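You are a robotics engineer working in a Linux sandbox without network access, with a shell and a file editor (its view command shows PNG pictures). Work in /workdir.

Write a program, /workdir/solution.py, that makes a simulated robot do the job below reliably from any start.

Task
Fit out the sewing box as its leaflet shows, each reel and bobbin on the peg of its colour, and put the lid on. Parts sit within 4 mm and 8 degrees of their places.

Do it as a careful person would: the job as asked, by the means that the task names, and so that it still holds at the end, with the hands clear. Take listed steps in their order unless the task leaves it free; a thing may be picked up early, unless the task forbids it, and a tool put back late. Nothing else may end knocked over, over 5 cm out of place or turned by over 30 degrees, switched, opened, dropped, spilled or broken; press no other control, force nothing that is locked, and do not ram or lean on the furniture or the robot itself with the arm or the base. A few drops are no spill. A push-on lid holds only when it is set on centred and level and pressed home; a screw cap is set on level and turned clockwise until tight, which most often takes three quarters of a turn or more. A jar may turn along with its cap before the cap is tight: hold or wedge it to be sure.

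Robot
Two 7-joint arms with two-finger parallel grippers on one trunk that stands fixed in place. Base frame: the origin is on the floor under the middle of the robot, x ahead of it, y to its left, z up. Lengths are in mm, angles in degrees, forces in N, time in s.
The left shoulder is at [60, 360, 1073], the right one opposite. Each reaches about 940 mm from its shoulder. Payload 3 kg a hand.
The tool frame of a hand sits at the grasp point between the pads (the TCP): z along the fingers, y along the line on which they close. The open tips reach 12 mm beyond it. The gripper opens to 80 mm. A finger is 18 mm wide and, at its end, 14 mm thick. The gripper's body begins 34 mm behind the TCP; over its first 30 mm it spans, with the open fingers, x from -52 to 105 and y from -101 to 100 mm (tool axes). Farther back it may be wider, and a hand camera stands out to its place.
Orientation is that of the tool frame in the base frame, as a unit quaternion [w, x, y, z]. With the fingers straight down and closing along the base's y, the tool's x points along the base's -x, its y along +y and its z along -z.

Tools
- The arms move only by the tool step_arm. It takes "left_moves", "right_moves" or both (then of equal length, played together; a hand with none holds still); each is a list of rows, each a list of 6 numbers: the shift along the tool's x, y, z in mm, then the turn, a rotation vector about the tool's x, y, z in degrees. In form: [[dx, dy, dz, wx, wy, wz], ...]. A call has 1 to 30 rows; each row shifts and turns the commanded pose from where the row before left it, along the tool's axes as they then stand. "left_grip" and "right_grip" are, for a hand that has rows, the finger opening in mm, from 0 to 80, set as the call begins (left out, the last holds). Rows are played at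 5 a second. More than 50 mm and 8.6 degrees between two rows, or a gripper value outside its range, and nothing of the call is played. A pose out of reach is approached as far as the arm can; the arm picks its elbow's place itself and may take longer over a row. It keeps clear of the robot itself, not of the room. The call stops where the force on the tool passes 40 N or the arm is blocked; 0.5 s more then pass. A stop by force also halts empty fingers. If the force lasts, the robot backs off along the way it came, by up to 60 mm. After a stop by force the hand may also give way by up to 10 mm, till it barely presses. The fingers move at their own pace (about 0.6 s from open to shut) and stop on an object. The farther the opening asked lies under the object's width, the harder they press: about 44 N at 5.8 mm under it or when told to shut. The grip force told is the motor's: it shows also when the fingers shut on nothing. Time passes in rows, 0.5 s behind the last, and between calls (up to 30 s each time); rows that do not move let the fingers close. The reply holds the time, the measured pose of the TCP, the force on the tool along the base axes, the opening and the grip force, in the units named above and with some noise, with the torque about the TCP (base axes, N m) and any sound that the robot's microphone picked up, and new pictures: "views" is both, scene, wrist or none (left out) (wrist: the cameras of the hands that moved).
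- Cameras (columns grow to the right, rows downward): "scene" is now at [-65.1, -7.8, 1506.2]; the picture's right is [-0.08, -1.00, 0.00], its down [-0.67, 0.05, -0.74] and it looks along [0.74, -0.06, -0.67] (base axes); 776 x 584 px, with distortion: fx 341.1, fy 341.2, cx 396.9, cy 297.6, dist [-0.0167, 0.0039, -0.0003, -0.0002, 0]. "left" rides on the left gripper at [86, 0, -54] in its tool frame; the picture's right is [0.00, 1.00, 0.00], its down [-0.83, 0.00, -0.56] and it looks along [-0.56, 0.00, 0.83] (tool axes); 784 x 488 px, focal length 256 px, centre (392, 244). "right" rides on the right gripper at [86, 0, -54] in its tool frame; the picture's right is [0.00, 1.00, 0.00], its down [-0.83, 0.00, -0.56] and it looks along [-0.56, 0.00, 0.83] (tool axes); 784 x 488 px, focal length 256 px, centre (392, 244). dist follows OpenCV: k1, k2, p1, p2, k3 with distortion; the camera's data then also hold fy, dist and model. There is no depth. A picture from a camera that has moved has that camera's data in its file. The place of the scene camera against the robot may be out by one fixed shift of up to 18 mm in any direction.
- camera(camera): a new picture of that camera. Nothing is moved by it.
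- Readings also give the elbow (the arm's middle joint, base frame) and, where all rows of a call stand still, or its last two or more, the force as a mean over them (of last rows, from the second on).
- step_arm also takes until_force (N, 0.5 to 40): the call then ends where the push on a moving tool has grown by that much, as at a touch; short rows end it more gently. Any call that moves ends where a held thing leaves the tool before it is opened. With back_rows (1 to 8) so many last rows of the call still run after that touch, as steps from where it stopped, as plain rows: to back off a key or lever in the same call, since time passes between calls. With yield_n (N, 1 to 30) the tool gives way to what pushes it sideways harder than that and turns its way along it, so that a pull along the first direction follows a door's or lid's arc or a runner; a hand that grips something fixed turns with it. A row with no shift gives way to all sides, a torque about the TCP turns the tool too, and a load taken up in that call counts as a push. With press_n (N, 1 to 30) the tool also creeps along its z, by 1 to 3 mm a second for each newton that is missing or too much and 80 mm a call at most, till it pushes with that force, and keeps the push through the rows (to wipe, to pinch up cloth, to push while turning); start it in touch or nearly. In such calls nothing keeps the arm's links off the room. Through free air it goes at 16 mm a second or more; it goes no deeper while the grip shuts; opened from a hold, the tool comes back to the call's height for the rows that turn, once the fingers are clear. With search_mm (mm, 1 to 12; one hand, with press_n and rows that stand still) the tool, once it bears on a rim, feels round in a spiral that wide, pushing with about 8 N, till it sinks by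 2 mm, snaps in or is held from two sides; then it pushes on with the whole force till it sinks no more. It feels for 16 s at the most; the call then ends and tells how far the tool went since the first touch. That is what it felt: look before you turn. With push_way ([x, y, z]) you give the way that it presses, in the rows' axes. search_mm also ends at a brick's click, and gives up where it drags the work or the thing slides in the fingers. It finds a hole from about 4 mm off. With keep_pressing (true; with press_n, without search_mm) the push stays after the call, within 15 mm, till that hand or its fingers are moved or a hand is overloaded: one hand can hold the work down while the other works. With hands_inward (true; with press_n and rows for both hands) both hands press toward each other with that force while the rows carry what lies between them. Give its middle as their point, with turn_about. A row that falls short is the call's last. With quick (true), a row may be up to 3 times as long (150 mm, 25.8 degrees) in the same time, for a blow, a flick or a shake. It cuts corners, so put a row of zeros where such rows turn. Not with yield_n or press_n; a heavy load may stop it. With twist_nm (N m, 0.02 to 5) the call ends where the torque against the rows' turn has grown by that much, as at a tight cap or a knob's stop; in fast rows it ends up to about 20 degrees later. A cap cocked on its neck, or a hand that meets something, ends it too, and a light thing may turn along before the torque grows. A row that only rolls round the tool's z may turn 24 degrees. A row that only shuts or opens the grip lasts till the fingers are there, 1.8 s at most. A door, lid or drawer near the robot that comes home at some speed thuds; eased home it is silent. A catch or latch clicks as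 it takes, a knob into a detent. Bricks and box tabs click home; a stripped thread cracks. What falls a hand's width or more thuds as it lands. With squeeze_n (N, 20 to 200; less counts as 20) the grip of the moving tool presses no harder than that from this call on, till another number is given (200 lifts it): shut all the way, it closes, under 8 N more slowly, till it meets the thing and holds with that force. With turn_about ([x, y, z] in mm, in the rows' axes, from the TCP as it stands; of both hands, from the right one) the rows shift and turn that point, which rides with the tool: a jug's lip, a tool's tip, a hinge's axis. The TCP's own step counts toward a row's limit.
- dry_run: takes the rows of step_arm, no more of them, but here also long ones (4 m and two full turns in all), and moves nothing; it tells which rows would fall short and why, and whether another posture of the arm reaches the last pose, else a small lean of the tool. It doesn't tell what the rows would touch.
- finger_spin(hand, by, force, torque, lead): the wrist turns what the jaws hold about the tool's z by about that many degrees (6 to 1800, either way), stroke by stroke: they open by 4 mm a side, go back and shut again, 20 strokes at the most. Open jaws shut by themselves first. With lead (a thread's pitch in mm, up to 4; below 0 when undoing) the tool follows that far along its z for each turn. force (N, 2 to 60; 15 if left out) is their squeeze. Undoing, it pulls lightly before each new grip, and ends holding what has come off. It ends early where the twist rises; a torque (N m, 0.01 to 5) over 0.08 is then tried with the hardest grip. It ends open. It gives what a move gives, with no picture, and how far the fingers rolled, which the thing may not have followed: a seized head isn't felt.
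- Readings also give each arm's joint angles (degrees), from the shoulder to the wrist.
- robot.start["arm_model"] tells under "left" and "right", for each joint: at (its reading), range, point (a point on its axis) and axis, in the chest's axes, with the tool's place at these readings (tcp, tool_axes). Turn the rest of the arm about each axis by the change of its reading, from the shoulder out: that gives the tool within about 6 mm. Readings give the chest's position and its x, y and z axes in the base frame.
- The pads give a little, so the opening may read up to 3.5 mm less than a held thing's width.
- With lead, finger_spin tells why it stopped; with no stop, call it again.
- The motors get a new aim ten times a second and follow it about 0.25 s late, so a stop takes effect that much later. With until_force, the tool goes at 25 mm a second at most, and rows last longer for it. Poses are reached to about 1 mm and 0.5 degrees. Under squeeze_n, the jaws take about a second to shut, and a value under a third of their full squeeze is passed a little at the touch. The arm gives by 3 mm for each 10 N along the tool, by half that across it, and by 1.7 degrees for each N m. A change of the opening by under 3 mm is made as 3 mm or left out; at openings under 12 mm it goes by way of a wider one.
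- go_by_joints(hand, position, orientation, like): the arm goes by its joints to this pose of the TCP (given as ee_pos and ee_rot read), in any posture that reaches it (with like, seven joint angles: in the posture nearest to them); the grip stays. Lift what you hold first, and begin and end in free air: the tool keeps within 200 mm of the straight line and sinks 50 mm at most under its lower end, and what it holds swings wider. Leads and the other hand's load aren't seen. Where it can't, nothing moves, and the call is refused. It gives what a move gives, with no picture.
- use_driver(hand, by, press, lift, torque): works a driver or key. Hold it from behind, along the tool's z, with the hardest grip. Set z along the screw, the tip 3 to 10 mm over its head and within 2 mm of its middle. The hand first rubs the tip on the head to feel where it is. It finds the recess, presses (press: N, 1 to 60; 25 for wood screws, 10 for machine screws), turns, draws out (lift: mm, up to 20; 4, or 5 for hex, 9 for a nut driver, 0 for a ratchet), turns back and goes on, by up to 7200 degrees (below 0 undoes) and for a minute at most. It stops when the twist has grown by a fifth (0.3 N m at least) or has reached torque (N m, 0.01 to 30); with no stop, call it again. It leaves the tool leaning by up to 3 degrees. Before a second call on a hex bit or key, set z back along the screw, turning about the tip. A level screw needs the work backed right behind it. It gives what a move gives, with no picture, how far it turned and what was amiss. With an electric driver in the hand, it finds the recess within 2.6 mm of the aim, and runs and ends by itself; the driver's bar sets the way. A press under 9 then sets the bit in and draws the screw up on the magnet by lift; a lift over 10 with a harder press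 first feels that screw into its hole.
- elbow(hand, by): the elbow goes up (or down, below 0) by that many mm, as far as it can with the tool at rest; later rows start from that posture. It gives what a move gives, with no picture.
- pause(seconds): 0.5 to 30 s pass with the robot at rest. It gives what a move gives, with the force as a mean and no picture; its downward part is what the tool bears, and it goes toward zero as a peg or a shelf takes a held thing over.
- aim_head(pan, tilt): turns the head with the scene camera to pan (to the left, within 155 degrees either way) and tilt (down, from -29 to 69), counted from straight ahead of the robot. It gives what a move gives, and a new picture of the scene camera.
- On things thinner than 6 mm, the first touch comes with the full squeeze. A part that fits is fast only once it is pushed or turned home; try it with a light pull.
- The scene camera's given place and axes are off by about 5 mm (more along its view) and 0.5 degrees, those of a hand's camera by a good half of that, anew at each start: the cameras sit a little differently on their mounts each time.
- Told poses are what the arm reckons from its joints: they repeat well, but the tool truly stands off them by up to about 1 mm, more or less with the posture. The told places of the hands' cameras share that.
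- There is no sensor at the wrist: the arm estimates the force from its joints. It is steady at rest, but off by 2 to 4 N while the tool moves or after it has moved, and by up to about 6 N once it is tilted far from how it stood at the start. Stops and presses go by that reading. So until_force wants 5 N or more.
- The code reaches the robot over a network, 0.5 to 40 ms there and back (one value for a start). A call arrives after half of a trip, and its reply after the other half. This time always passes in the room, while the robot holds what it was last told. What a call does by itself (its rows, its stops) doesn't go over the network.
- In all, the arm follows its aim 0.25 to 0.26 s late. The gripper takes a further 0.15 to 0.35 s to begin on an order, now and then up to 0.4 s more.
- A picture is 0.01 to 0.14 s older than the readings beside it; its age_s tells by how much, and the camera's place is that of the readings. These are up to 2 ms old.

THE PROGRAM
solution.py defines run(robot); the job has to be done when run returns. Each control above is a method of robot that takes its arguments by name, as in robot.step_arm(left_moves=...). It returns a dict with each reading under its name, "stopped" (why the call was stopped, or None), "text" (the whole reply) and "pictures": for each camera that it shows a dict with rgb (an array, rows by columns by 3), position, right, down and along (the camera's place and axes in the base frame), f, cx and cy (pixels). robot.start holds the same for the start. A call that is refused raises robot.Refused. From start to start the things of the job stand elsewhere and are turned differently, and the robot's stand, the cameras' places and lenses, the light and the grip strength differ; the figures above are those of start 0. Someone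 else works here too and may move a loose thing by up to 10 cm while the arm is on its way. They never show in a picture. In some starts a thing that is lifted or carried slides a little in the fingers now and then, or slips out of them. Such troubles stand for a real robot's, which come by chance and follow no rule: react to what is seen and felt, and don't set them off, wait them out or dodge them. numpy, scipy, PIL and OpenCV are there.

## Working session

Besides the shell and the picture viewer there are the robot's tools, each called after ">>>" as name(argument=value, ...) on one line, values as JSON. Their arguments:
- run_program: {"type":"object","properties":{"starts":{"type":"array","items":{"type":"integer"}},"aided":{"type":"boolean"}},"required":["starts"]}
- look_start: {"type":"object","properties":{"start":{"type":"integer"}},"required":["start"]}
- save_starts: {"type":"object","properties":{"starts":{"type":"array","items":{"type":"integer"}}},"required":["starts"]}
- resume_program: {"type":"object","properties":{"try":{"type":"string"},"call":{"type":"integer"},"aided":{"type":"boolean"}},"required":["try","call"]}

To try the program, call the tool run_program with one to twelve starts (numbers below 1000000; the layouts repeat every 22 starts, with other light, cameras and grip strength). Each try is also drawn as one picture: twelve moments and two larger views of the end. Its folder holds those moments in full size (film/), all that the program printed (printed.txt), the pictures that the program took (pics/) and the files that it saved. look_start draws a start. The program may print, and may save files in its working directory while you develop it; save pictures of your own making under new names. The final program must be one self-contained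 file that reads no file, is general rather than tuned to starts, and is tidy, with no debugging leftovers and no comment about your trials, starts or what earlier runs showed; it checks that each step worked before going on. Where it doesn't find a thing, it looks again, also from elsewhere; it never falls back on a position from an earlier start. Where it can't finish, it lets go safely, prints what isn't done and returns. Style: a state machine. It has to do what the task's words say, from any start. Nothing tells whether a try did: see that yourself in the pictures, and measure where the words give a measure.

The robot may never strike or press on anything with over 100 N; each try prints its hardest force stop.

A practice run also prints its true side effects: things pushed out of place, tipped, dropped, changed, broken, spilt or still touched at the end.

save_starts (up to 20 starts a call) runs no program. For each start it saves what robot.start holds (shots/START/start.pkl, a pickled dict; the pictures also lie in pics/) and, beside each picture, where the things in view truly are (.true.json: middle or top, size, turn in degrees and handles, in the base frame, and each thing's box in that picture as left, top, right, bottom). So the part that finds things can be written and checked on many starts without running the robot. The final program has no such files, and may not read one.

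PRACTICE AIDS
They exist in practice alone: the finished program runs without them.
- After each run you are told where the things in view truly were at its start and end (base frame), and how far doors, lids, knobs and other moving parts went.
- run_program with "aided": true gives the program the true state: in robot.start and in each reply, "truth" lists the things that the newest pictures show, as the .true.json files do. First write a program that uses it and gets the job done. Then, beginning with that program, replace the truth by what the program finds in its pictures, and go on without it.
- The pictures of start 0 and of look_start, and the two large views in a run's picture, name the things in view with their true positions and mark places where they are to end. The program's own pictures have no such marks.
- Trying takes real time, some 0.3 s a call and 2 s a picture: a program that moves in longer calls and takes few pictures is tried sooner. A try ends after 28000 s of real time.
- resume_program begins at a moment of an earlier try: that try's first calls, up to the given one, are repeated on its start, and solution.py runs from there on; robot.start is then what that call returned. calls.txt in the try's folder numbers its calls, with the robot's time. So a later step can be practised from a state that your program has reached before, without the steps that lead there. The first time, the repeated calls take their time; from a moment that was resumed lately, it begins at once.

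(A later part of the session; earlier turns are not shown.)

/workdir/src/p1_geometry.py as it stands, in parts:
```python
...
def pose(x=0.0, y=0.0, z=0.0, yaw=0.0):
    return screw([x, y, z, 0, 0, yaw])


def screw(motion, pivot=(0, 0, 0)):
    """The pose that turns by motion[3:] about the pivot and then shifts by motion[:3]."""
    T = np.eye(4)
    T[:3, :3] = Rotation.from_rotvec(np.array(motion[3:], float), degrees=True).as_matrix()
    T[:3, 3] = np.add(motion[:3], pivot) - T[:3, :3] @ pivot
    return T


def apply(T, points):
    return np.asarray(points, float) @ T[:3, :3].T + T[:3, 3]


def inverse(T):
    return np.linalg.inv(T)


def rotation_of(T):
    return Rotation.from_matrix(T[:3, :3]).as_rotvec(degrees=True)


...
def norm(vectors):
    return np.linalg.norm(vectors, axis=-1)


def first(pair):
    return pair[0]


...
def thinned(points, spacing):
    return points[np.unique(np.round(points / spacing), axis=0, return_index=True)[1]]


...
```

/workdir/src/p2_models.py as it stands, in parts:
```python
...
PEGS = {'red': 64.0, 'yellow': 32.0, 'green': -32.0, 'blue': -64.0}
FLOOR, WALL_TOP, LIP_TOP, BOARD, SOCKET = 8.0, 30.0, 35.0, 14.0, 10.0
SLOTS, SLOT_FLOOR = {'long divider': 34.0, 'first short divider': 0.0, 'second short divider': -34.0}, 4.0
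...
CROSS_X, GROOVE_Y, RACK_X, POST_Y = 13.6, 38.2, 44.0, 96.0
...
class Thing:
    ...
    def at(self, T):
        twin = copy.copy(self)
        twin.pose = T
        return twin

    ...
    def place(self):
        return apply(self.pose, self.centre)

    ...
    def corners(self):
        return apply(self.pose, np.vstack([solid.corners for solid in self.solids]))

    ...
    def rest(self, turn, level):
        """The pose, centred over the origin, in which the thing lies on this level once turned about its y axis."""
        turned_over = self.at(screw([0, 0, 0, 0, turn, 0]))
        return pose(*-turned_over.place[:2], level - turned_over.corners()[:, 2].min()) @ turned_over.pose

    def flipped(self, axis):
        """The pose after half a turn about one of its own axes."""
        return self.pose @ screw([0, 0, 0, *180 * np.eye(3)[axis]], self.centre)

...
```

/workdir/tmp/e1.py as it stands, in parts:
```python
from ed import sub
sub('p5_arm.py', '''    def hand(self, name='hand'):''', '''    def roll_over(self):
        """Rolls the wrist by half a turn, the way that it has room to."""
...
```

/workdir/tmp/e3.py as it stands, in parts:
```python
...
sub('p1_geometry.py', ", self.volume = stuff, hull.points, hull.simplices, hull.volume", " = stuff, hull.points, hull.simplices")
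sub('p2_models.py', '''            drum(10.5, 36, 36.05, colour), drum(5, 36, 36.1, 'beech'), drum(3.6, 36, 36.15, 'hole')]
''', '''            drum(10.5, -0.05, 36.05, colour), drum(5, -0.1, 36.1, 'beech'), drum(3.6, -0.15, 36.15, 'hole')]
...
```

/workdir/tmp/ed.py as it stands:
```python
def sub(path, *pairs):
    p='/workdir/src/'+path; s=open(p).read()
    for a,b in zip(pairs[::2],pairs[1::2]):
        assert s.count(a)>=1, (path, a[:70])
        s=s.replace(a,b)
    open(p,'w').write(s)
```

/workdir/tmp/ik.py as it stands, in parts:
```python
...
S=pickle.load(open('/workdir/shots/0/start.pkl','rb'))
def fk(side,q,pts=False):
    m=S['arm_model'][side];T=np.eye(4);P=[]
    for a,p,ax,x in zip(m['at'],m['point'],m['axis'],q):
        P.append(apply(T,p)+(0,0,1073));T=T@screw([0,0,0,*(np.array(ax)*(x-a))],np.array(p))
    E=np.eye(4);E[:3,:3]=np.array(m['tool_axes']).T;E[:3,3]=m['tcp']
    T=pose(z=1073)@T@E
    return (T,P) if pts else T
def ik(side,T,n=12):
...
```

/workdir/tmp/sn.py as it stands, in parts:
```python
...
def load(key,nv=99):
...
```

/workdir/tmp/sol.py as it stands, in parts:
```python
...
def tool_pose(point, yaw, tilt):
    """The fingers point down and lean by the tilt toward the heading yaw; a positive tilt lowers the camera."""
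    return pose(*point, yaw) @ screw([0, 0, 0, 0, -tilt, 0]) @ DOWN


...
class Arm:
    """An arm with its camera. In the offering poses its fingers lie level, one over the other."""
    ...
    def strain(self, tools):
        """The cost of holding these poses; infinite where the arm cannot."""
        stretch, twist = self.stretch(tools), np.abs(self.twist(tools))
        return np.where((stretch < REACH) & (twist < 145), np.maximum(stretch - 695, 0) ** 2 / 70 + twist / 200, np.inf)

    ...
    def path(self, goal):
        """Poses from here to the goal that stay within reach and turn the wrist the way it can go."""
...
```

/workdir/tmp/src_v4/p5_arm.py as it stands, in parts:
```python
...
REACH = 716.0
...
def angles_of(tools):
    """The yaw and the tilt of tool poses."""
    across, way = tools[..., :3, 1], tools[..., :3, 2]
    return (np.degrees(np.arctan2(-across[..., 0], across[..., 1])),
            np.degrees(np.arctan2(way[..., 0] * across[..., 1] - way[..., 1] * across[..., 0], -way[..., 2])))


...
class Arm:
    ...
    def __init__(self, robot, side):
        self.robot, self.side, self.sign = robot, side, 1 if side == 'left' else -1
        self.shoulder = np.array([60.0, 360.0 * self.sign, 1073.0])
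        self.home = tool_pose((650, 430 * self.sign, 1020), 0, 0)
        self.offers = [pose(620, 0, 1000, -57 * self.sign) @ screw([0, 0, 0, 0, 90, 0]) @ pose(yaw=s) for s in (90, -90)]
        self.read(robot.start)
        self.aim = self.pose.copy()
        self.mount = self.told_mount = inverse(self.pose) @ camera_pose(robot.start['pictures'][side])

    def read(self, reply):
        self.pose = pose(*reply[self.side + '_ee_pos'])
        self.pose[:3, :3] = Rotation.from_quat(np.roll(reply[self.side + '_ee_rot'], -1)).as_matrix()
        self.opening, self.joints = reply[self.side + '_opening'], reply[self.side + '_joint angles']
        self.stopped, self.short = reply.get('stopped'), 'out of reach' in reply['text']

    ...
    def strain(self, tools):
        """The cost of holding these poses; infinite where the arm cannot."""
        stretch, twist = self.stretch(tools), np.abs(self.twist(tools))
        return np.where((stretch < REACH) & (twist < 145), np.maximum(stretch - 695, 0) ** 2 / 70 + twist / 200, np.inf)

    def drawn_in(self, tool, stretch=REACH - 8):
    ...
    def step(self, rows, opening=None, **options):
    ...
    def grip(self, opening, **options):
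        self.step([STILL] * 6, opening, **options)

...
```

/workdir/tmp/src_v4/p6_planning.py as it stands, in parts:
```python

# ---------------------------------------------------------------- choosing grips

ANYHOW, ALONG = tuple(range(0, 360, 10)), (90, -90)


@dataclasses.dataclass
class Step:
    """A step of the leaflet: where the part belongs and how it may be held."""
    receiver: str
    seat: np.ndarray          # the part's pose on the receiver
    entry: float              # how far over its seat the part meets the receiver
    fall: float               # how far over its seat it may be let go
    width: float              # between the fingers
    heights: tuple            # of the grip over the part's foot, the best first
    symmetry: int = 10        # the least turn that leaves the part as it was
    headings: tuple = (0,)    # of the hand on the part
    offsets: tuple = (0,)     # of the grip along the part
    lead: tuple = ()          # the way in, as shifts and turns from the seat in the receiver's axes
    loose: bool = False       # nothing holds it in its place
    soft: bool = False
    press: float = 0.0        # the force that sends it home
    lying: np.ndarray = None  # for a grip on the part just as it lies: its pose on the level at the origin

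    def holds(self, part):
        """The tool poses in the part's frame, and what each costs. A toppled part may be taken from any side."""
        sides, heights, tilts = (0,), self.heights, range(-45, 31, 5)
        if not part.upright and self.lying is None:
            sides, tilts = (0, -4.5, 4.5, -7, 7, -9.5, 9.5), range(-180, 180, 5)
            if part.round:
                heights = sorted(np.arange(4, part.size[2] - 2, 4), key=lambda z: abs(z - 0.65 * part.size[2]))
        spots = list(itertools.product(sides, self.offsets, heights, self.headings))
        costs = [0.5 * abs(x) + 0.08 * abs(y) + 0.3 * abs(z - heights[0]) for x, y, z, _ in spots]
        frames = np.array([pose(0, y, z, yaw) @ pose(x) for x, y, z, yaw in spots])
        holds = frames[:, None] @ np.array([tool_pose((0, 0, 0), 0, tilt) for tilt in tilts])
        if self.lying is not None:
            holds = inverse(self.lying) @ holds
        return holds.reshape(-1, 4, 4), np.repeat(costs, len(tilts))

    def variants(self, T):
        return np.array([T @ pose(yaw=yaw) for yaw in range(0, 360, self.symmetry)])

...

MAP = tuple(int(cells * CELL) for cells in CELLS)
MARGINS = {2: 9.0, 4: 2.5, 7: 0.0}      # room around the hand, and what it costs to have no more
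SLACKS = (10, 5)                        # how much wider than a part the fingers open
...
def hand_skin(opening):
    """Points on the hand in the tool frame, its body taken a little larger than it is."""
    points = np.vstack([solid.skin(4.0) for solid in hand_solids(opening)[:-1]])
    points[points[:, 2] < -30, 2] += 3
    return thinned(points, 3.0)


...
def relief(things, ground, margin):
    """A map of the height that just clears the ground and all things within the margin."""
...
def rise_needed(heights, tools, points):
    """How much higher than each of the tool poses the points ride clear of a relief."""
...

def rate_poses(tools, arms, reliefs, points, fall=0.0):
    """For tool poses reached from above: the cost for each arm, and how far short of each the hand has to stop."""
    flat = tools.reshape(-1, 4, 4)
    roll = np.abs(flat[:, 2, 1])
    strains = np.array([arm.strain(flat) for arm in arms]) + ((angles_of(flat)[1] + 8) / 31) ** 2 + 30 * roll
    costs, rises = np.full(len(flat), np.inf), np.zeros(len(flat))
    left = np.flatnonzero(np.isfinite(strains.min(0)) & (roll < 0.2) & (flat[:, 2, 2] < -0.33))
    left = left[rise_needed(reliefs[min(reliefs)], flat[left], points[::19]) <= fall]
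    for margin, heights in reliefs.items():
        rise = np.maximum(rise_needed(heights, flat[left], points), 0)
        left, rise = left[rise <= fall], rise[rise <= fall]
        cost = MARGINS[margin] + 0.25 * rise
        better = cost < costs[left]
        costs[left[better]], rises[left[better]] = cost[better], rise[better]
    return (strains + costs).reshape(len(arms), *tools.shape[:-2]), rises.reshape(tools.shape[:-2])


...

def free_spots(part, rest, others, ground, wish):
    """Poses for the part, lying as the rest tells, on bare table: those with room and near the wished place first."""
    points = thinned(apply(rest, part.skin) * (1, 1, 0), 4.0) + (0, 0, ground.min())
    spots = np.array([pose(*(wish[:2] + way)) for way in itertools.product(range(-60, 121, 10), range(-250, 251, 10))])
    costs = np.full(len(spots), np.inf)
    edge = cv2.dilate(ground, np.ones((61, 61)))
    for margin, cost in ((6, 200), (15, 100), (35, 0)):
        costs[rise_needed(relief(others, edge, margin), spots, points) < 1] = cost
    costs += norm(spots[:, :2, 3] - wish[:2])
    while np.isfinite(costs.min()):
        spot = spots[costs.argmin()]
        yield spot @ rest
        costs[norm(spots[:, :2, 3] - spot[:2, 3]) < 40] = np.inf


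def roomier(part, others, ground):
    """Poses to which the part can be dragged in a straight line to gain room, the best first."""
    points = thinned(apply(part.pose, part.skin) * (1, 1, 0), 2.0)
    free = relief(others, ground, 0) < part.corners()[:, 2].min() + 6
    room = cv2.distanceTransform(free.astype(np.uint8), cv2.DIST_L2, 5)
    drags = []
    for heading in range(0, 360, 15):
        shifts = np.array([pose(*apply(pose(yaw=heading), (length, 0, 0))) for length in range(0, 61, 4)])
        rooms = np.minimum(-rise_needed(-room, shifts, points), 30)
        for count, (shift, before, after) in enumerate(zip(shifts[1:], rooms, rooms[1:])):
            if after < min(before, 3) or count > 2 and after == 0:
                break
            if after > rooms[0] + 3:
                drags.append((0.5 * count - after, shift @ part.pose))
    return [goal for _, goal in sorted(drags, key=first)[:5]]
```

```bash
cd /workdir && cat src/p3_vision.py; sed -n 272,290p src/p7_job.py; cat tmp/sn.py; cat tmp/plansim.py; ls tmp/snaps | tr '\n' ' '
```

```text
# ---------------------------------------------------------------- seeing

class View:
    """A picture with the pose of its camera, in colours against the white of the table."""

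    def __init__(self, picture, camera, hand):
        self.camera, self.hand, self.memo = camera, hand, {}
        self.focal, self.middle = picture['f'], np.array([picture['cx'], picture['cy']]) - 0.5
        rgb = picture['rgb'].astype(np.float32)
        self.size = np.array(rgb.shape[1::-1])
        rays = self.rays(np.mgrid[:self.size[1]:6, :self.size[0]:6][::-1].reshape(2, -1).T)
        ground = rgb[::6, ::6].reshape(-1, 3)[rays[:, 2] < -0.3]
        white = np.ones(3)
        for tolerance in (0.4, 0.15, 0.08):
            level = ground / white
            plain = ground[np.ptp(level, axis=1) < tolerance * level.mean(1)]
            if len(plain) > 30:
                white = np.median(plain[plain.sum(1) >= np.median(plain.sum(1))], axis=0)
        self.image = rgb / np.maximum(white, 60).astype(np.float32)

    def project(self, points):
        seen = apply(inverse(self.camera), points)
        depth = np.maximum(seen[..., 2:], 1e-3)
        return seen[..., :2] / depth * self.focal + self.middle

    def rays(self, pixels):
        rays = np.c_[(pixels - self.middle) / self.focal, np.ones(len(pixels))] @ self.camera[:3, :3].T
        return rays / norm(rays)[:, None]

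    def shows(self, pixels, border=3):
        return ((pixels > border) & (pixels < self.size - 1 - border)).all(-1)

    def colours(self, pixels, image=None):
        """The picture's values at a two-dimensional array of pixels."""
        grid = np.clip(pixels, -1e4, 1e4).astype(np.float32)
        return cv2.remap(self.image if image is None else image, grid[..., 0], grid[..., 1], cv2.INTER_LINEAR,
                         borderMode=cv2.BORDER_REPLICATE)

    def cast(self, pixels, things):
        """At each pixel the stuff of the foremost solid of the things, its number (-1: the table) and its range."""
        rays, stuff = self.rays(pixels), []
        foremost, reach = np.full(len(rays), -1), np.full(len(rays), np.inf)
        for thing in things:
            eye, local = apply(inverse(thing.pose), self.camera[:3, 3]), rays @ thing.pose[:3, :3]
            for solid in thing.solids:
                if solid.stuff != 'body' and (solid.stuff != 'glass' or thing is things[0]):
                    t = solid.hit(eye, local)
                    foremost[t < reach] = len(stuff)
                    reach = np.minimum(t, reach)
                    stuff.append(solid.stuff)
        return np.array([*stuff, 'table'])[foremost], foremost, reach

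    def beside(self, thing, others):
        return [other for other in (self.hand, *others) if other.name != thing.name]


class Outline:
    """Points on the visible outline of a thing's solids in one view, with the colour step expected across each."""

    def __init__(self, view, thing, others, spacing=3.0):
        self.view = view
        eye = apply(inverse(thing.pose), view.camera[:3, 3])
        points, ways, owners = [], [], []
        for index, solid in enumerate(s for s in thing.solids if s.stuff != 'body'):
            a, b = solid.outline(eye)
            run = np.r_[0, np.cumsum(norm(b - a) * view.focal / np.maximum(norm((a + b) / 2 - eye), 50))]
            at = np.arange(spacing / 2, run[-1], spacing)
            edge = np.searchsorted(run, at) - 1
            points.append(a[edge] + (b - a)[edge] * ((at - run[edge]) / np.diff(run)[edge])[:, None])
            ways.append(np.c_[(b - a)[edge] / norm(b - a)[edge, None], solid.centre - points[-1]])
            owners.append(np.full(len(at), index))
        points, ways, owners = apply(thing.pose, np.vstack(points)), np.vstack(ways), np.concatenate(owners)
        pixels = view.project(points)
        keep = view.shows(pixels)
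        points, ways, owners, pixels = points[keep], ways[keep], owners[keep], pixels[keep]
        along = view.project(points + 0.1 * ways[:, :3] @ thing.pose[:3, :3].T) - pixels
        inward = view.project(points + 0.01 * ways[:, 3:] @ thing.pose[:3, :3].T) - pixels
        normals = along[:, ::-1] * (1, -1) / (norm(along)[:, None] + 1e-12)
        normals *= np.where((normals * inward).sum(1) > 0, -1, 1)[:, None]

        sides = view.cast(np.vstack([pixels - 0.8 * normals, pixels + 0.8 * normals]), [thing, *view.beside(thing, others)])
        stuff, foremost, reach = (side.reshape(2, -1) for side in sides)
        hidden = (foremost[1] > owners.max(initial=0)) & (reach[1] < norm(points - view.camera[:3, 3]) - 5)
        keep = (foremost[0] == owners) & (stuff[0] != stuff[1]) & ~hidden
        self.points, self.pixels, self.normals = points[keep], pixels[keep], normals[keep]
        self.stuff = stuff[:, keep]
        self.gauges = np.array([gauge(*pair) for pair in self.stuff.T]).reshape(-1, 3)

    def __len__(self):
        return len(self.points)

    def steps(self, offsets):
        """The colour step found at these offsets along each normal, as a share of the expected one."""
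        lines = self.pixels[:, None] + offsets[:, None] * self.normals[:, None]
        inner, outer = (self.view.colours(lines + s * self.normals[:, None]) for s in (-1, 1))
        light = (inner + outer).mean((1, 2)) / [np.mean(STUFF[a]) + np.mean(STUFF[b]) for a, b in self.stuff.T]
        jump = (inner - outer) / np.clip(light, 0.6, 1.3)[:, None, None]
        steps = np.einsum('nsc,nc->ns', jump, self.gauges)
        unsigned = (self.stuff[0] == 'finger') & (self.stuff[1] != 'pad')
        steps[unsigned] = norm(jump[unsigned]) / 0.4
        return steps

    def rates(self, motions):
        """How far each point moves along its normal, in pixels, for each of these small motions."""
        return np.array([((self.view.project(apply(T, self.points)) - self.pixels) * self.normals).sum(1)
                         for T in motions]).T


@functools.cache
def gauge(inner, outer):
    """The weights of red, green and blue that best tell two stuffs apart, whatever their shading."""
    a, b = np.array(STUFF[inner]), np.array(STUFF[outer])
    weights = np.linalg.solve(0.004 * np.eye(3) + 0.04 * (np.outer(a, a) + np.outer(b, b)), a - b)
    return weights / (weights @ (a - b))


STEP = 0.5            # pixels between the samples across an edge
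SMALL = 0.01          # the share of a freedom by which its effect is tried


def best_motion(outlines, motions, span):
    """The amounts of the given small motions (each of its own scale) that bring the outlines onto edges.

    Searches about span scales wide, narrowing a cloud of guesses on ever sharper edges, then fits to a
    fraction of a pixel. Gives the amounts and the share of the outline that lies on an edge.
    """
    rates = np.vstack([outline.rates(motions) for outline in outlines]) / SMALL
    reach = int(min(60, 3 + 1.5 * span * np.percentile(norm(rates), 80)) / STEP)
    offsets = np.arange(-reach, reach + 1) * STEP
    steps = np.vstack([outline.steps(offsets) for outline in outlines])
    rows = np.arange(len(steps))
    strength = np.tanh(2 * np.maximum(steps, 0)) ** 2
    amounts, spread = np.zeros(rates.shape[1]), np.eye(rates.shape[1]) * span ** 2
    dice = np.random.default_rng(0)
    for _ in range(8):
        blur = 0.25 * np.median(np.sqrt(np.einsum('ni,ij,nj->n', rates, spread, rates)))
        if blur < 0.15:
            break
        soft = ndimage.gaussian_filter1d(strength, blur / STEP, axis=1, mode='constant')
        guesses = np.vstack([amounts, dice.multivariate_normal(amounts, spread, 400)])
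        some = rows[::len(rows) // 700 + 1]
        index = np.clip(np.rint(guesses @ rates[some].T / STEP).astype(int) + reach, 0, 2 * reach)
        best = guesses[np.argsort(-soft[some, index].sum(1))[:30]]
        amounts, spread = best[:8].mean(0), 0.15 * spread + 0.85 * np.cov(best.T).reshape(spread.shape)
    for window in (2.0, 1.5, 1.0, 1.0):
        expected = rates @ amounts
        peak = np.clip((np.maximum(steps, 0) * np.exp(-0.5 * ((offsets - expected[:, None]) / (1.5 * window)) ** 2))
                       .argmax(1), 2, 2 * reach - 2)
        for _ in range(2):
            peak = np.clip(peak + np.array([steps[rows, peak + k] for k in (-1, 0, 1)]).argmax(0) - 1, 2, 2 * reach - 2)
        low, mid, high = (steps[rows, peak + k] for k in (-2, 0, 2))
        found = offsets[peak] + np.clip(STEP * (high - low) / np.maximum(2 * mid - low - high, 1e-3), -0.5, 0.5)
        weight = strength[rows, peak] / (1 + ((found - expected) / (0.6 * window)) ** 2) ** 2
        normal = rates.T @ (rates * weight[:, None]) / 4
        amounts = np.linalg.solve(normal + np.eye(len(amounts)), rates.T @ (weight * found) / 4)
    miss = found - rates @ amounts
    return amounts, np.mean((np.abs(miss) < 1.3) & (mid > 0.2))


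def fit(thing, views, others, freedoms, span=1.0, pivot=None):
    """Moves the thing within its freedoms (rows of shift and turn) till its outline matches the views.

    Gives the share of the outline that is seen, 0 if too little of it is in view.
    """
    freedoms, support = np.array(freedoms, float), 0.0
    for width in (span, 0.25 * span, 0.0):
        outlines = [o for o in (Outline(view, thing, others) for view in views) if len(o)]
        if sum(map(len, outlines)) < 12:
            return 0.0
        about = thing.place if pivot is None else pivot
        motions = [screw(SMALL * freedom, about) for freedom in freedoms]
        amounts, support = best_motion(outlines, motions, width)
        thing.pose = screw(amounts @ freedoms, about) @ thing.pose
    return support


def presence(thing, views, others, rivals=()):
    """Of the pixels that would differ with the rivals in the thing's stead, the share that shows the thing."""
    votes = []
    for view in views:
        corners = view.project(thing.corners())
        low, high = np.clip([corners.min(0), corners.max(0)], 0, view.size - 1)
        pixels = np.stack(np.meshgrid(*np.linspace(low, high, 44).T), -1).reshape(-1, 2)
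        own, rival = (view.cast(pixels, [*scene, *view.beside(thing, others)])[0] for scene in ([thing], rivals))
        differ = (own != rival) & (own != 'glass') & (rival != 'glass')
        votes += [gauge(a, b) @ (colour - np.add(STUFF[a], STUFF[b]) / 2) > 0
                  for colour, a, b in zip(view.colours(pixels[None])[0, differ], own[differ], rival[differ])]
    return (sum(votes) + 2) / (len(votes) + 4)
            thing.pose = at @ pose(yaw=180)
        elif name == 'tape measure':
            thing.pose = at @ pose(yaw=yaw_of(inverse(at) @ known.pose) if known else 0)
            thing.pose = thing.pose @ pose(yaw=tab_heading(thing, near))
        elif name == 'holder':
            thing.solids = holder_solids(False)
            for divider, x in SLOTS.items():
                self.things[divider] = self.models[divider].at(at @ pose(x, 0, SLOT_FLOOR))

    def find_all(self, views):
        """Searches the views for all things, standing on the table. Gives the names of those that are not found."""
        self.things = {}
        for name in SEARCH_ORDER:
            score, at = search(self.models[name], views, self.others(), self.table)
            if score > FOUND:
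                self.enter(name, at, views)
        return [name for name in SEARCH_ORDER if name not in self.things]

    def find_again(self, name, views):
import sys,pickle,glob,time
sys.path.insert(0,'/workdir/tmp')
import soldev
from soldev import *
from dev import draw,sheet
soldev._QUIET[0]=1
MODELS={name: Thing(name, solids) for name, solids in catalogue().items()}
KIND={'reel':'cotton reel','bobbin':'plastic bobbin','thimble':'brass thimble','case':'needle case','pincushion':'felt pincushion','measure':'round tape measure','rack':'peg rack'}
def load(key,nv=99):
    S=pickle.load(open(f'/workdir/tmp/snaps/{key}.pkl','rb'))
    job=Job.__new__(Job); job.models=MODELS; job.steps=leaflet(); job.table=S['table']; job.fitted=S['fitted']; job.lifted={S['name']}; job.tries=collections.Counter()
    job.things={k:MODELS[k].at(T.copy()) for k,T in S['things'].items() if k in MODELS}; job.things['holder'].solids=holder_solids(False)
    job.extent=S['extent']; job.box_start=S['box_start']; job.ground=ground_map(job.extent,job.table); job.levels=[job.table]; job.part=job.things[S['name']]; job.hold=None; job.offered=None
    views=[]
    for p,cam,hp,o,k in S['views'][:nv]:
        v=View({**p,'rgb':cv2.imdecode(p['rgb'],1)},cam,Thing('hand',hand_solids(o),hp)); v.k=k; views.append(v)
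    name=S['name']; kind=KIND.get(name.split()[-1]) or ('long divider' if name.startswith('long') else 'short divider' if 'short' in name else None)
    c=[t for t in S['truth'] if t['name']==kind]
    same=[t for k,t in job.things.items() if k!=name and (k.split()[-1]==name.split()[-1]) and k.startswith('long')==name.startswith('long')]
    c=[t for t in c if min([norm(o.place-t['centre']) for o in same],default=99)>7]
    c.sort(key=lambda t:norm(job.part.place-t['centre']))
    return job,views,(c[0] if c else None),S
def keys(pat='*'): return sorted(f.split('/')[-1][:-4] for f in glob.glob(f'/workdir/tmp/snaps/{pat}.pkl'))
if __name__=='__main__':
    for k in keys():
        job,views,t,S=load(k,0); f=job.part.at(S['found'])
        print(k,S['name'][:14],len(S['views']),'think',job.part.place.round(),'|',t and (t['centre'],t['yaw'],t.get('tilt')),'| err %.0f lean %.0f'%(norm(f.place-t['centre']) if t else -1,lean_of(f.pose)))
from dev import *
class R:
    start=pickle.load(open('/workdir/shots/0/start.pkl','rb'))
def setup(s):
    job=Job(R());P=pickle.load(open(f'/workdir/tmp/det{s}.pkl','rb'))
    job.things={n:job.models[n].at(p) for n,p in P.items()};job.things['holder'].solids=holder_solids(False)
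    if abs(yaw_of(P['lid']))>90: job.things['lid'].pose=P['lid']@pose(yaw=180)
    job.table=P['box'][2,3];job.box_start=job.things['box'].place;job.map_ground();return job
def sim(job,until=None,out=None):
    out=[] if out is None else out
    for _ in range(40):
        if next((n for n in job.steps if n not in job.fitted),None)==until: break
        st=job.choose()
        if st.__name__=='draw_box':
            d=job.room_to_draw()[0];out.append(f'PULL{d}')
            for t in job.assembly(): t.pose=pose(-d)@t.pose
            continue
        if st.__name__=='make_way': st=st();out.append('RELAY')
        if st.__name__!='approach': out.append('FAIL');break
        p=job.plan;nm=''.join(w[0] for w in job.part.name.split())
        out.append(f"{nm}:{p.arm.side[0]}{p.cost:.0f}/{angles_of(p.start@p.hold)[1]:.0f}/{angles_of(p.goal@p.hold)[1]:.0f}"+(f"^{p.fall:.0f}" if p.fall>0 else '')+(f"@{p.hold[1,3]:.0f}" if abs(p.hold[1,3])>9 else '')+('!' if p.opening<job.step.width+8 else ''))
        job.part.pose=p.goal
        if job.receiver: job.accept()
    return out
if __name__=='__main__':
    for s in map(int,sys.argv[1:]):
        t0=time.time();o=sim(setup(s))
        print(s,round(time.time()-t0),' '.join(x for x in o if ':' not in x or int(x.split(':')[1][1:].split('/')[0])>4 or '@' in x or '!' in x or x[:2]=='l:'),flush=True)
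015_28_505.pkl 015_28_772.pkl 016_43_111.pkl 016_51_087.pkl 018_53_043.pkl 018_54_043.pkl 018_55_043.pkl 018_55_098.pkl 018_55_147.pkl 018_55_195.pkl 018_55_216.pkl 018_55_237.pkl 018_55_258.pkl 018_55_278.pkl 018_55_293.pkl 018_55_310.pkl 018_55_325.pkl 018_56_041.pkl 018_57_044.pkl 018_57_100.pkl 018_57_148.pkl 018_57_195.pkl 018_57_216.pkl 018_57_237.pkl 018_57_284.pkl 018_57_305.pkl 018_57_326.pkl 018_57_347.pkl 018_57_367.pkl 018_58_057.pkl 021_59_151.pkl 021_59_200.pkl 021_59_249.pkl 021_59_307.pkl 021_59_370.pkl 021_59_409.pkl 021_59_449.pkl 021_60_140.pkl 021_60_182.pkl 021_60_201.pkl 021_60_241.pkl 021_60_283.pkl 021_60_340.pkl 021_60_379.pkl 021_60_419.pkl 021_60_535.pkl 021_60_553.pkl 021_60_584.pkl 021_60_642.pkl 021_60_661.pkl 021_60_694.pkl 021_60_715.pkl 021_61_140.pkl 021_61_326.pkl 021_61_337.pkl 021_61_381.pkl 021_61_443.pkl 021_61_486.pkl 021_61_563.pkl 021_61_620.pkl 021_61_659.pkl 021_62_133.pkl 021_62_176.pkl 021_62_218.pkl 021_62_258.pkl 021_62_294.pkl 021_62_317.pkl 021_62_364.pkl 021_62_404.pkl 021_62_443.pkl 021_62_486.pkl 021_62_551.pkl 021_62_590.pkl 021_62_609.pkl 021_62_626.pkl 021_62_643.pkl 021_62_660.pkl 021_62_677.pkl 021_62_694.pkl 021_62_711.pkl 021_62_728.pkl 021_62_745.pkl 021_62_762.pkl 021_62_782.pkl 
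```

```bash
cd /workdir && cat tmp/ik.py; python - <<'E'
import pickle
s=pickle.load(open('shots/0/start.pkl','rb'))
m=s['arm_model']['left']
print(m)
E
ls tries | tail -8; grep -h -B6 -m2 OUT_OF_REACH tries/*021*/*/log.txt 2>/dev/null | cut -c1-200 | head -30
```

```text
from dev import *
from scipy.optimize import least_squares
S=pickle.load(open('/workdir/shots/0/start.pkl','rb'))
def fk(side,q,pts=False):
    m=S['arm_model'][side];T=np.eye(4);P=[]
    for a,p,ax,x in zip(m['at'],m['point'],m['axis'],q):
        P.append(apply(T,p)+(0,0,1073));T=T@screw([0,0,0,*(np.array(ax)*(x-a))],np.array(p))
    E=np.eye(4);E[:3,:3]=np.array(m['tool_axes']).T;E[:3,3]=m['tcp']
    T=pose(z=1073)@T@E
    return (T,P) if pts else T
def ik(side,T,n=12):
    R=np.array(S['arm_model'][side]['range']);rng=np.random.default_rng(0);out=[]
    for k in range(n):
        q0=np.clip(np.array(POSTURE)+rng.normal(0,50,7)*(k>0),R[:,0]+1,R[:,1]-1)
        def f(q):
            E=inverse(T)@fk(side,q);return np.r_[E[:3,3],3*rotation_of(E),0.01*(q-POSTURE)]
        r=least_squares(f,q0,bounds=R.T)
        if norm(r.fun[:6])<1: out.append((norm(r.x-POSTURE),r.x,np.minimum(r.x-R[:,0],R[:,1]-r.x).min()))
    return sorted(out,key=first)
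if __name__=='__main__':
  for side,sg in(('left',1),('right',-1)):
    print(S['arm_model'][side]['range'][-1])
    for hd in(-45,-70,-90):
        for roll in(90,-90):
            T=pose(620,0,1000,hd*sg)@screw([0,0,0,0,90,0])@pose(yaw=roll);o=ik(side,T,6)
            print(side,hd,roll,'camera side',T[:3,0].round(1),*(((o[0][1].round(),round(o[0][2]),'elbow',fk(side,o[0][1],1)[1][3].round())) if o else ['none']))
{'at': [19.16, -4.83, 4.78, 122.64, 0.5, 62.23, 23.64], 'range': [[-164.0, 164.0], [-99.0, 99.0], [-164.0, 164.0], [6.0, 174.0], [-164.0, 164.0], [-33.0, 179.0], [-209.0, 119.0]], 'point': [[60.0, 360.0, 0.0], [60.0, 360.0, 0.0], [34.9, 368.7, 314.9], [110.0, 335.3, 321.8], [455.9, 182.7, 215.5], [455.9, 182.7, 215.5], [536.4, 147.3, 108.4]], 'axis': [[0.0, 0.0, -1.0], [0.3282, 0.9446, 0.0], [0.0796, -0.0276, -0.9964], [0.4056, 0.914, 0.007], [-0.8097, 0.3557, 0.4668], [0.4019, 0.9157, -0.0007], [0.0011, 0.0002, 1.0]], 'slides': [False, False, False, False, False, False, False], 'tcp': [536.3, 147.3, 8.4], 'tool_axes': [[-1.0, 0.0009, 0.0011], [0.0009, 1.0, -0.0002], [-0.0011, -0.0002, -1.0]]}ls: cannot access 'tries': No such file or directory
```

```bash
cd /workdir && ls; cat tmp/lg.sh tmp/ev.sh; D=$(ls -d */*021* 2>/dev/null| head -3); echo $D
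```

```text
pics
runs
shots
solution.py
src
start0
tmp
#!/bin/bash
# lg.sh dir from-pattern nlines [skip]
n=$(grep -n -- "$2" $1/log.txt | sed -n "${4:-1}p" | cut -d: -f1)
sed -n "$n,$((n+$3))p" $1/log.txt | grep -v "'views'" | sed "s/'until_force': /uf/; s/stopped in row/row/; s/ ([a-z]* hand): the force on the tool changed//; s/  */ /g; s/\[ /[/g; s/ \]/]/g" | cut -c1-150
#!/bin/bash
# ev.sh run start [from-pattern [nlines]] : events
grep "STATE \(search\|make_way\|accept\|put_back\|offer\|lay_down\|drag\|retreat\|back_off\)\|plan \|    search .* (0,\? \|    search .* ()\|STAGED\|left the tool\|TRUTH\|FAILED\|OUT_OF\|Error\|SLIDE" /workdir/runs/$1_start$2/log.txt | awk '/STAGED|left the tool/{on=1} on' | awk '/TRUTH/{if(t==$2$3)next; t=$2$3} /STATE/{t=""} {print}' | sed "s/array//; s/  */ /g; s/\[ /[/g; s/ \]/]/g; s/ F \[.*STOP/ /; s/STATE //; s/: the held.*//; s/fall 0.0 //" | awk -v p="${3:-.}" '$0~p{on=1} on' | head -${4:-60} | cut -c1-125
runs/021_start59 runs/021_start60 runs/021_start61
```

```bash
cd /workdir && for d in runs/021_* runs/018_*; do grep -B9 -m1 OUT_OF_REACH $d/log.txt | grep "plan\|OUT_OF" | cut -c1-170 | sed "s|^|$d |"; done; grep -h "plan \|OUT_OF" runs/021_*/log.txt | grep -B1 OUT_OF | cut -c1-170 | head -20
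cat > tmp/reach.py <<'E'
from ik import *
class R: start=S
arm=Arm(R(),'left')
Rg=np.array(S['arm_model']['left']['range'])
def track(T):
    # continuous least-change tracking from the home posture, as a servo would
    arm.pose=arm.home; q=ik('left',arm.home,2)[0][1]
    for P in arm.path(T)[1:]:
        for _ in range(6):
            E=inverse(P)@fk('left',q); e=np.r_[E[:3,3],3*rotation_of(E)]
            if norm(e)<0.3: break
            J=np.array([(lambda E:np.r_[E[:3,3],3*rotation_of(E)])(inverse(P)@fk('left',q+0.01*np.eye(7)[k]))-e for k in range(7)]).T/0.01
            q=q-J.T@np.linalg.solve(J@J.T+0.05*np.eye(6),e)
    return q
for x,y in((640,0),(640,200),(760,0),(600,-100)):
  for tilt in(-65,-55,-45,-30,30,40):
    out=[]
    for yaw in range(-180,180,30):
        T=tool_pose((x,y,760),yaw,tilt)
        if not np.isfinite(arm.strain(T)): out.append('      .     '); continue
        q=track(T); m=np.minimum(q-Rg[:,0],Rg[:,1]-q); out.append('%4d j%d %4d'%(yaw,m.argmin()+1,m.min()))
    print(x,y,'%3d'%tilt,' '.join(o for o in out if o.strip()!='.'))
E
cd tmp; timeout 500 python reach.py
```

```text
runs/021_start61   #194 l 5 {'until_force': 10} t396 [797.9, 60.1, 863.1] F [0.8, 1.9, 1.3] o 23.8   OUT_OF_REACH
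    plan left cost 16.1 fall 22.3 pick [179.85  25.  ] 687 place [150.14 -65.  ] 631 hold [ 9.5  0.  24. ] open 34 to rack
  #194 l 5 {'until_force': 10} t396 [797.9, 60.1, 863.1] F [0.8, 1.9, 1.3] o 23.8   OUT_OF_REACH
    plan left cost 16.1 fall 22.3 pick [179.  25.] 688 place [150.1 -65. ] 630 hold [ 9.5  0.  24. ] open 34 to rack
  #221 l 5 {'until_force': 10} t442 [798.1, 60.0, 878.0] F [0.2, 0.2, -2.2] o 23.9   OUT_OF_REACH
    plan left cost 16.7 fall 24.9 pick [177.79  25.  ] 693 place [150.11 -65.  ] 631 hold [ 7.  0. 28.] open 34 to rack
  #249 l 5 {'until_force': 10} t487 [799.7, 58.1, 865.7] F [-1.9, -0.6, -1.6] o 24.1   OUT_OF_REACH
    plan left cost 16.4 fall 27.3 pick [176.68  20.  ] 671 place [150.1 -70. ] 634 hold [ 7.  0. 24.] open 34 to rack
  #276 l 5 {'until_force': 10} t534 [800.2, 59.0, 855.1] F [0.0, 1.8, -0.3] o 24.1   OUT_OF_REACH
640 0 -65 -180 j5   34 -150 j2   45 -120 j2   32   60 j2   33  150 j5  -12
640 0 -55 -180 j5   41 -150 j2   48 -120 j2   37   60 j2   38  150 j5   -6
640 0 -45 -180 j2   52 -150 j2   49 -120 j2   41  -90 j2   25   30 j2   28   60 j2   42  150 j5   11
640 0 -30 -180 j6   51 -150 j2   50 -120 j2   45  -90 j2   38  -60 j2   28  -30 j2   22    0 j2   30   30 j2   39   60 j2   46  150 j6   34
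640 0  30 -180 j2   27 -150 j2   35 -120 j2   41  -90 j2   44  -60 j6   31  -30 j6   23    0 j6   34   30 j7   22   60 j7    1  150 j2   20
640 0  40 -150 j2   28 -120 j2   37  -90 j2   38  -60 j6   20  -30 j6    9    0 j6   23   30 j7    9   60 j7   -4
640 200 -65 -180 j5    7 -150 j5   51 -120 j2   50  -90 j2   39  -60 j2   19   30 j2   20   60 j2   39
640 200 -55 -180 j5    9 -150 j5   55 -120 j2   54  -90 j2   45  -60 j2   32   30 j2   32   60 j2   45
640 200 -45 -180 j5   17 -150 j4   57 -120 j2   56  -90 j2   49  -60 j2   40  -30 j2   33    0 j2   33   30 j2   40   60 j2   49
640 200 -30 -180 j6   35 -150 j6   52 -120 j2   59  -90 j2   55  -60 j2   50  -30 j2   46    0 j2   46   30 j2   50   60 j2   55
640 200  30 -180 j2   43 -150 j2   47 -120 j2   51  -90 j2   53  -60 j6   32  -30 j6   16    0 j6   16   30 j6   33   60 j7    7
640 200  40 -180 j2   36 -150 j2   41 -120 j2   47  -90 j2   49  -60 j6   26  -30 j6    2    0 j6    2   30 j6   27   60 j7   -3
760 0 -65 -180 j2   37 -150 j2   31  150 j5  -20
760 0 -55 -180 j2   37 -150 j2   33  150 j5   -1
760 0 -45 -180 j2   37 -150 j2   34  150 j6   25
760 0 -30 -180 j2   37 -150 j2   34 -120 j2   21  150 j2   33
760 0  30  -90 j2   29  -60 j2   34  -30 j2   38    0 j2   37   30 j2   33   60 j7   16
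760 0  40  -90 j2   26  -60 j2   30  -30 j6   24    0 j2   32   30 j7   28
600 -100 -65 -180 j2   47 -150 j2   39 -120 j2   15  150 j5    2
600 -100 -55 -180 j2   48 -150 j2   42 -120 j2   25  150 j5   10
600 -100 -45 -180 j2   48 -150 j2   44 -120 j2   32   30 j2   25  150 j5   30
600 -100 -30 -180 j2   48 -150 j2   45 -120 j2   38  -90 j2   26   30 j2   35  150 j6   42
600 -100  30 -150 j2   31 -120 j2   38  -90 j2   41  -60 j6   31  -30 j6   28    0 j7   43   30 j7   15
600 -100  40 -150 j2   25 -120 j2   34  -90 j2   35  -60 j6   18  -30 j6   14    0 j7   32   30 j7    5
```

```bash
cd /workdir && cp -r src tmp/src_v5_mid && python - <<'E'
s=open('src/p6_planning.py').read()
a=s.index('MAP = tuple'); b=s.index('def rate_poses'); c=s.index('def free_spots')
head='''

# ---------------------------------------------------------------- choosing grips

ANYHOW, ALONG = range(0, 360, 10), (90, -90)
PADS = tuple(itertools.product((0, -3.5, 3.5, -6.5, 6.5), (0,), (0, 5, 9)))
TIPS = tuple(itertools.product((0, -6, 6), (0, -9, 9), (0,)))


@dataclasses.dataclass
class Grip:
    """Ways to hold a part."""
    width: float                # between the fingers
    heights: tuple              # over the part's foot of the spot that they close on, the best first
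    symmetry: int = 10          # the least turn that leaves the part as it was
    headings: tuple = (0,)      # of the hand on the part
    offsets: tuple = (0,)       # of the spot along the part
    tilts: tuple = range(-45, 31, 5)
    pads: tuple = ((0, 0, 0),)  # where in the tool frame the spot may lie
    frame: np.ndarray = None    # the frame that all this is told in, if it is not the part's own

    def holds(self):
        """The tool poses in the part's frame, and what each costs."""
        spots = list(itertools.product(self.offsets, self.heights, self.headings))
        holds = (np.array([pose(0, *spot) for spot in spots])[:, None, None]
                 @ np.array([tool_pose((0, 0, 0), 0, tilt) for tilt in self.tilts])[:, None]
                 @ inverse([pose(*pad) for pad in self.pads])).reshape(-1, 4, 4)
        costs = np.add.outer([0.08 * abs(y) + 0.3 * abs(z - self.heights[0]) for y, z, _ in spots],
                             np.tile(np.abs(self.pads) @ (0.5, 0.3, 0.3), len(self.tilts)))
        return holds if self.frame is None else self.frame @ holds, costs.ravel()

    def twins(self, T):
        return np.array([T @ pose(yaw=yaw) for yaw in range(0, 360, self.symmetry)])


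@dataclasses.dataclass
class Step:
    """A step of the leaflet: where the part belongs and how it gets there."""
    receiver: str
    seat: np.ndarray            # the part's pose on the receiver
    entry: float                # how far over its seat the part meets the receiver
    fall: float                 # how far over its seat it may be let go
    grip: Grip
    lead: tuple = ()            # the way in, as shifts and turns from the seat in the receiver's axes
    loose: bool = False         # nothing holds it in its place
    soft: bool = False
    press: float = 0.0          # the force that sends it home


def leaflet():
    """The steps in their order. A close fit is led in with one end low and clear, then drawn up to that wall."""
    depth = LIP_TOP - FLOOR
    divider_lead = ((2, 0, 30), (2, 0, 24), (-0.7, 0, 24), (-0.7, 0, 7))
    rack_lead = ((-3, 2.5, 33, 1.5), (-3, 2.5, 26.5, 1.5), (0.6, -1.2, 26.5, 1.5), (0.6, -1.2, 20, 1.5), (0, 0, 16))
    lid_lead = ((3.5, 3.5, 11, -1, 1.7), (3.5, 3.5, 5.7, -1, 1.7), (-1.5, -1.5, 5.7, -1, 1.7), (-1, -1, 2))
    steps = {'long divider': Step('box', pose(CROSS_X, 0, FLOOR), depth, 0,
                                  Grip(5, (22, 25), 180, ALONG, range(-90, 91, 15)))}
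    for name, y in (('first short divider', GROOVE_Y), ('second short divider', -GROOVE_Y)):
        steps[name] = Step('box', pose(-19.7, y, FLOOR, 90), depth, 0,
                           Grip(5, (22, 25), 360, ALONG, range(-20, 21, 10)), divider_lead)
    steps['rack'] = Step('box', pose(RACK_X, 0, FLOOR), depth, 0, Grip(16, (53, 57), 360, ANYHOW), rack_lead)
    for colour, y in PEGS.items():
        steps[colour + ' reel'] = Step('rack', pose(0, y, BOARD), 52, 28, Grip(24, (28, 32, 36)))
    for colour, y in PEGS.items():
        steps[colour + ' bobbin'] = Step('rack', pose(0, y, BOARD + 36), 16, 7.5, Grip(19.5, (14, 15.5, 17)))
    steps['needle case'] = Step('rack', pose(0, -POST_Y, BOARD - SOCKET), SOCKET, 3.5, Grip(16, (42, 47, 52)))
    steps['thimble'] = Step('rack', pose(0, POST_Y, 28), 13, 9, Grip(18, (15, 17, 19)))
    steps['pincushion'] = Step('box', pose(-26.5, 77, FLOOR), depth, 20, Grip(53, (28, 31)), loose=True, soft=True)
    steps['tape measure'] = Step('box', pose(-26.5, 0, FLOOR), depth, 20, Grip(52, (24, 21), 360, ANYHOW), loose=True)
    steps['button tin'] = Step('box', pose(-26.5, -77, FLOOR), depth, 20, Grip(54, (29, 26)), loose=True)
    steps['lid'] = Step('box', pose(0, 0, WALL_TOP), 5, 0, Grip(23, (71, 74), 360, ANYHOW), lid_lead, press=20)
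    return steps


def edge_grip(divider, headings, offsets):
    """The ways to take a divider that lies flat by its edges."""
    lying = divider.rest(-90 * np.sign(divider.pose[2, 0]), 0)
    return Grip(22, (13.7, 14.7, 15.7), 360, headings, offsets, frame=inverse(lying))


def fingertips(part):
    """The ways to set the fingertips on top of a part, to drag it along."""
    top = pose(*part.place[:2], part.corners()[:, 2].max())
    return Grip(0, (16, 19), 360, ANYHOW, pads=TIPS, frame=inverse(part.pose) @ top)


def grips(part, step):
    """The usual grip for a part that stands, then those that suit it however it lies: across, and end to end."""
    if part.upright:
        yield step.grip
    across = dataclasses.replace(step.grip, tilts=ANYHOW, pads=PADS)
    if part.round or part.name in SLOTS:
        across.heights = sorted(np.arange(3, part.size[2] - 2, 6), key=lambda z: abs(z - part.size[2] / 2))
    yield dataclasses.replace(across, symmetry=10, headings=(0,)) if part.round else across
    if part.round and not step.soft:
        yield Grip(part.size[2], (0,), 360, (0, 180), tilts=ANYHOW, pads=PADS, frame=screw([*part.centre, 90, 0, 0]))
    if part.name in SLOTS:
        yield edge_grip(part, ALONG, np.linspace(-0.35, 0.35, 15) * part.size[1])


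'''
mid='''def rate_poses(tools, arms, reliefs, points, fall=0.0, prior=None):
    """For tool poses reached from above: the cost for each arm, and how far short of each the hand has to stop.

    With the prior costs for each arm, only the most promising poses are looked at closely.
    """
    flat = tools.reshape(-1, 4, 4)
    strains, costs, rises = np.full((len(arms), len(flat)), np.inf), np.full(len(flat), np.inf), np.zeros(len(flat))
    left = np.flatnonzero((np.abs(flat[:, 2, 1]) < 0.52) & (flat[:, 2, 2] < -0.33))
    strains[:, left] = [arm.strain(flat[left]) for arm in arms]
    strains += 0 if prior is None else prior.reshape(strains.shape)
    left = np.flatnonzero(np.isfinite(strains.min(0)))
    left = left[rise_needed(reliefs[min(reliefs)], flat[left], points[::19]) <= fall]
    if prior is not None:
        left = left[np.argsort(strains.min(0)[left])[:4000]]
    for margin, heights in reliefs.items():
        rise = np.maximum(rise_needed(heights, flat[left], points), 0)
        left, rise = left[rise <= fall], rise[rise <= fall]
        cost = MARGINS[margin] + 0.25 * rise
        better = cost < costs[left]
        costs[left[better]], rises[left[better]] = cost[better], rise[better]
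    return (strains + costs).reshape(len(arms), *tools.shape[:-2]), rises.reshape(tools.shape[:-2])


@dataclasses.dataclass
class Plan:
    cost: float
    part: Thing
    grip: Grip
    opening: int
    arm: Arm
    hold: np.ndarray            # the tool's pose in the part's frame
    start: np.ndarray           # the part's pose now and where it is let go, each turned to suit the grip
    goal: np.ndarray
    rest: np.ndarray            # where it then comes to rest
    fall: float


def plans(part, grip, targets, others, arms, ground, fall=0.0):
    """For each target the cheapest way, if any, to bring the part there with the hand clear of all else, the best
    first. A target is the pose in which the part is to rest, followed by those from which it comes to the same."""
    holds, hold_costs = grip.holds()
    starts = np.vstack([grip.twins(T) for T in (part.pose, part.flipped(1))[:1 + part.reversible]])
    reliefs, own = {margin: relief(others, ground, margin) for margin in MARGINS}, relief([part], ground, 0)
    around = {margin: np.maximum(heights, own) for margin, heights in reliefs.items()}
    for opening in (round(grip.width + slack) for slack in SLACKS):
        points, found = hand_skin(opening), []
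        picks = rate_poses(starts[:, None] @ holds, arms, around, points)[0] + hold_costs
        usable = np.flatnonzero(np.isfinite(picks.min((0, 1))))
        for goals in targets if len(usable) else ():
            leans = 1 - goals[:, 2, :3] @ goals[0, 2, :3]
            prior = picks[..., usable].min(1, keepdims=True) + 8 * leans[:, None] / max(leans.max(), 0.01)
            totals, rises = rate_poses(goals[:, None] @ holds[usable], arms, reliefs, points, fall, prior)
            arm, end, k = np.unravel_index(totals.argmin(), totals.shape)
            if np.isfinite(totals.min()):
                found.append(Plan(totals.min(), part, grip, opening, arms[arm], holds[usable[k]],
                                  starts[picks[arm, :, usable[k]].argmin()], goals[end], goals[0], rises[end, k]))
        yield from sorted(found, key=lambda plan: plan.cost)


'''
tail='''def free_spots(part, rest, others, ground, wish):
    """Shifts that bring the part, lying as the rest tells, onto bare table: with room and near the wish first."""
    points = thinned(apply(rest, part.skin) * (1, 1, 0), 4.0) + (0, 0, ground.min())
    spots = np.array([pose(*(wish[:2] + way)) for way in itertools.product(range(-60, 181, 10), range(-400, 401, 10))])
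    costs = np.full(len(spots), np.inf)
    edge = cv2.dilate(ground, np.ones((61, 61)))
    for margin, cost in ((6, 200), (15, 100), (35, 0)):
        costs[rise_needed(relief(others, edge, margin), spots, points) < 1] = cost
    costs += norm(spots[:, :2, 3] - wish[:2])
    while np.isfinite(costs.min()):
        spot = spots[costs.argmin()]
        yield spot
        costs[norm(spots[:, :2, 3] - spot[:2, 3]) < 40] = np.inf


def roomier(part, others, ground):
    """Poses to which the part can be dragged in a straight line to gain room, the best first."""
    points = thinned(apply(part.pose, part.skin) * (1, 1, 0), 2.0)
    free = relief(others, ground, 0) < part.corners()[:, 2].min() + 6
    room = ndimage.distance_transform_edt(free) - ndimage.distance_transform_edt(~free)
    drags = []
    for heading in range(0, 360, 15):
        shifts = np.array([pose(*apply(pose(yaw=heading), (length, 0, 0))) for length in range(0, 61, 4)])
        rooms = np.minimum(-rise_needed(-room.astype(np.float32), shifts, points), 30)
        for count, (shift, after) in enumerate(zip(shifts, rooms)):
            if after < min(rooms[0] - 1, 3):
                break
            if after > rooms[0] + 3:
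                drags.append((0.5 * count - after, shift @ part.pose))
    return [goal for _, goal in sorted(drags, key=first)[:5]]
'''
open('src/p6_planning.py','w').write(head+s[a:b]+mid+tail)
E
cd tmp && python - <<'E'
from ed import sub
sub('p5_arm.py','''        """The cost of holding these poses; infinite where the arm cannot."""
        stretch, twist = self.stretch(tools), np.abs(self.twist(tools))
        return np.where((stretch < REACH) & (twist < 145), np.maximum(stretch - 695, 0) ** 2 / 70 + twist / 200, np.inf)
''','''        """The cost of holding these poses: infinite where the arm cannot, high near those that have failed."""
        stretch, twist, tilt = self.stretch(tools), np.abs(self.twist(tools)), angles_of(tools)[1]
        costs = np.maximum(stretch - 695, 0) ** 2 / 70 + twist / 200 + ((tilt + 8) / 31) ** 2 + 30 * abs(tools[:, 2, 1])
        for tool in self.shunned:
            costs += 8 * np.exp(-(((tools - tool) * (2, 2, 2, 0.03)) ** 2).sum((1, 2)))
        return np.where((stretch < REACH) & (twist < 145 - 2.5 * np.maximum(abs(tilt + 7.5) - 37.5, 0)), costs, np.inf)
''','''        self.aim = self.pose.copy()
        self.mount''','''        self.aim, self.shunned = self.pose.copy(), []
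        self.mount''')
sub('p2_models.py','''    def flipped(self, axis):''','''    def leans(self, turn):
        """Further turns about its y axis, 0 first, from which it falls back to this one."""
        length, _, height = np.ptp(self.at(self.rest(turn, 0)).corners(), axis=0)
        return max(np.degrees(np.arctan2(length, height)) - 12, 0) * np.array([0, -0.4, 0.4, -0.7, 0.7, -1, 1])

    def flipped(self, axis):''')
E
```

```text
(no output)
```

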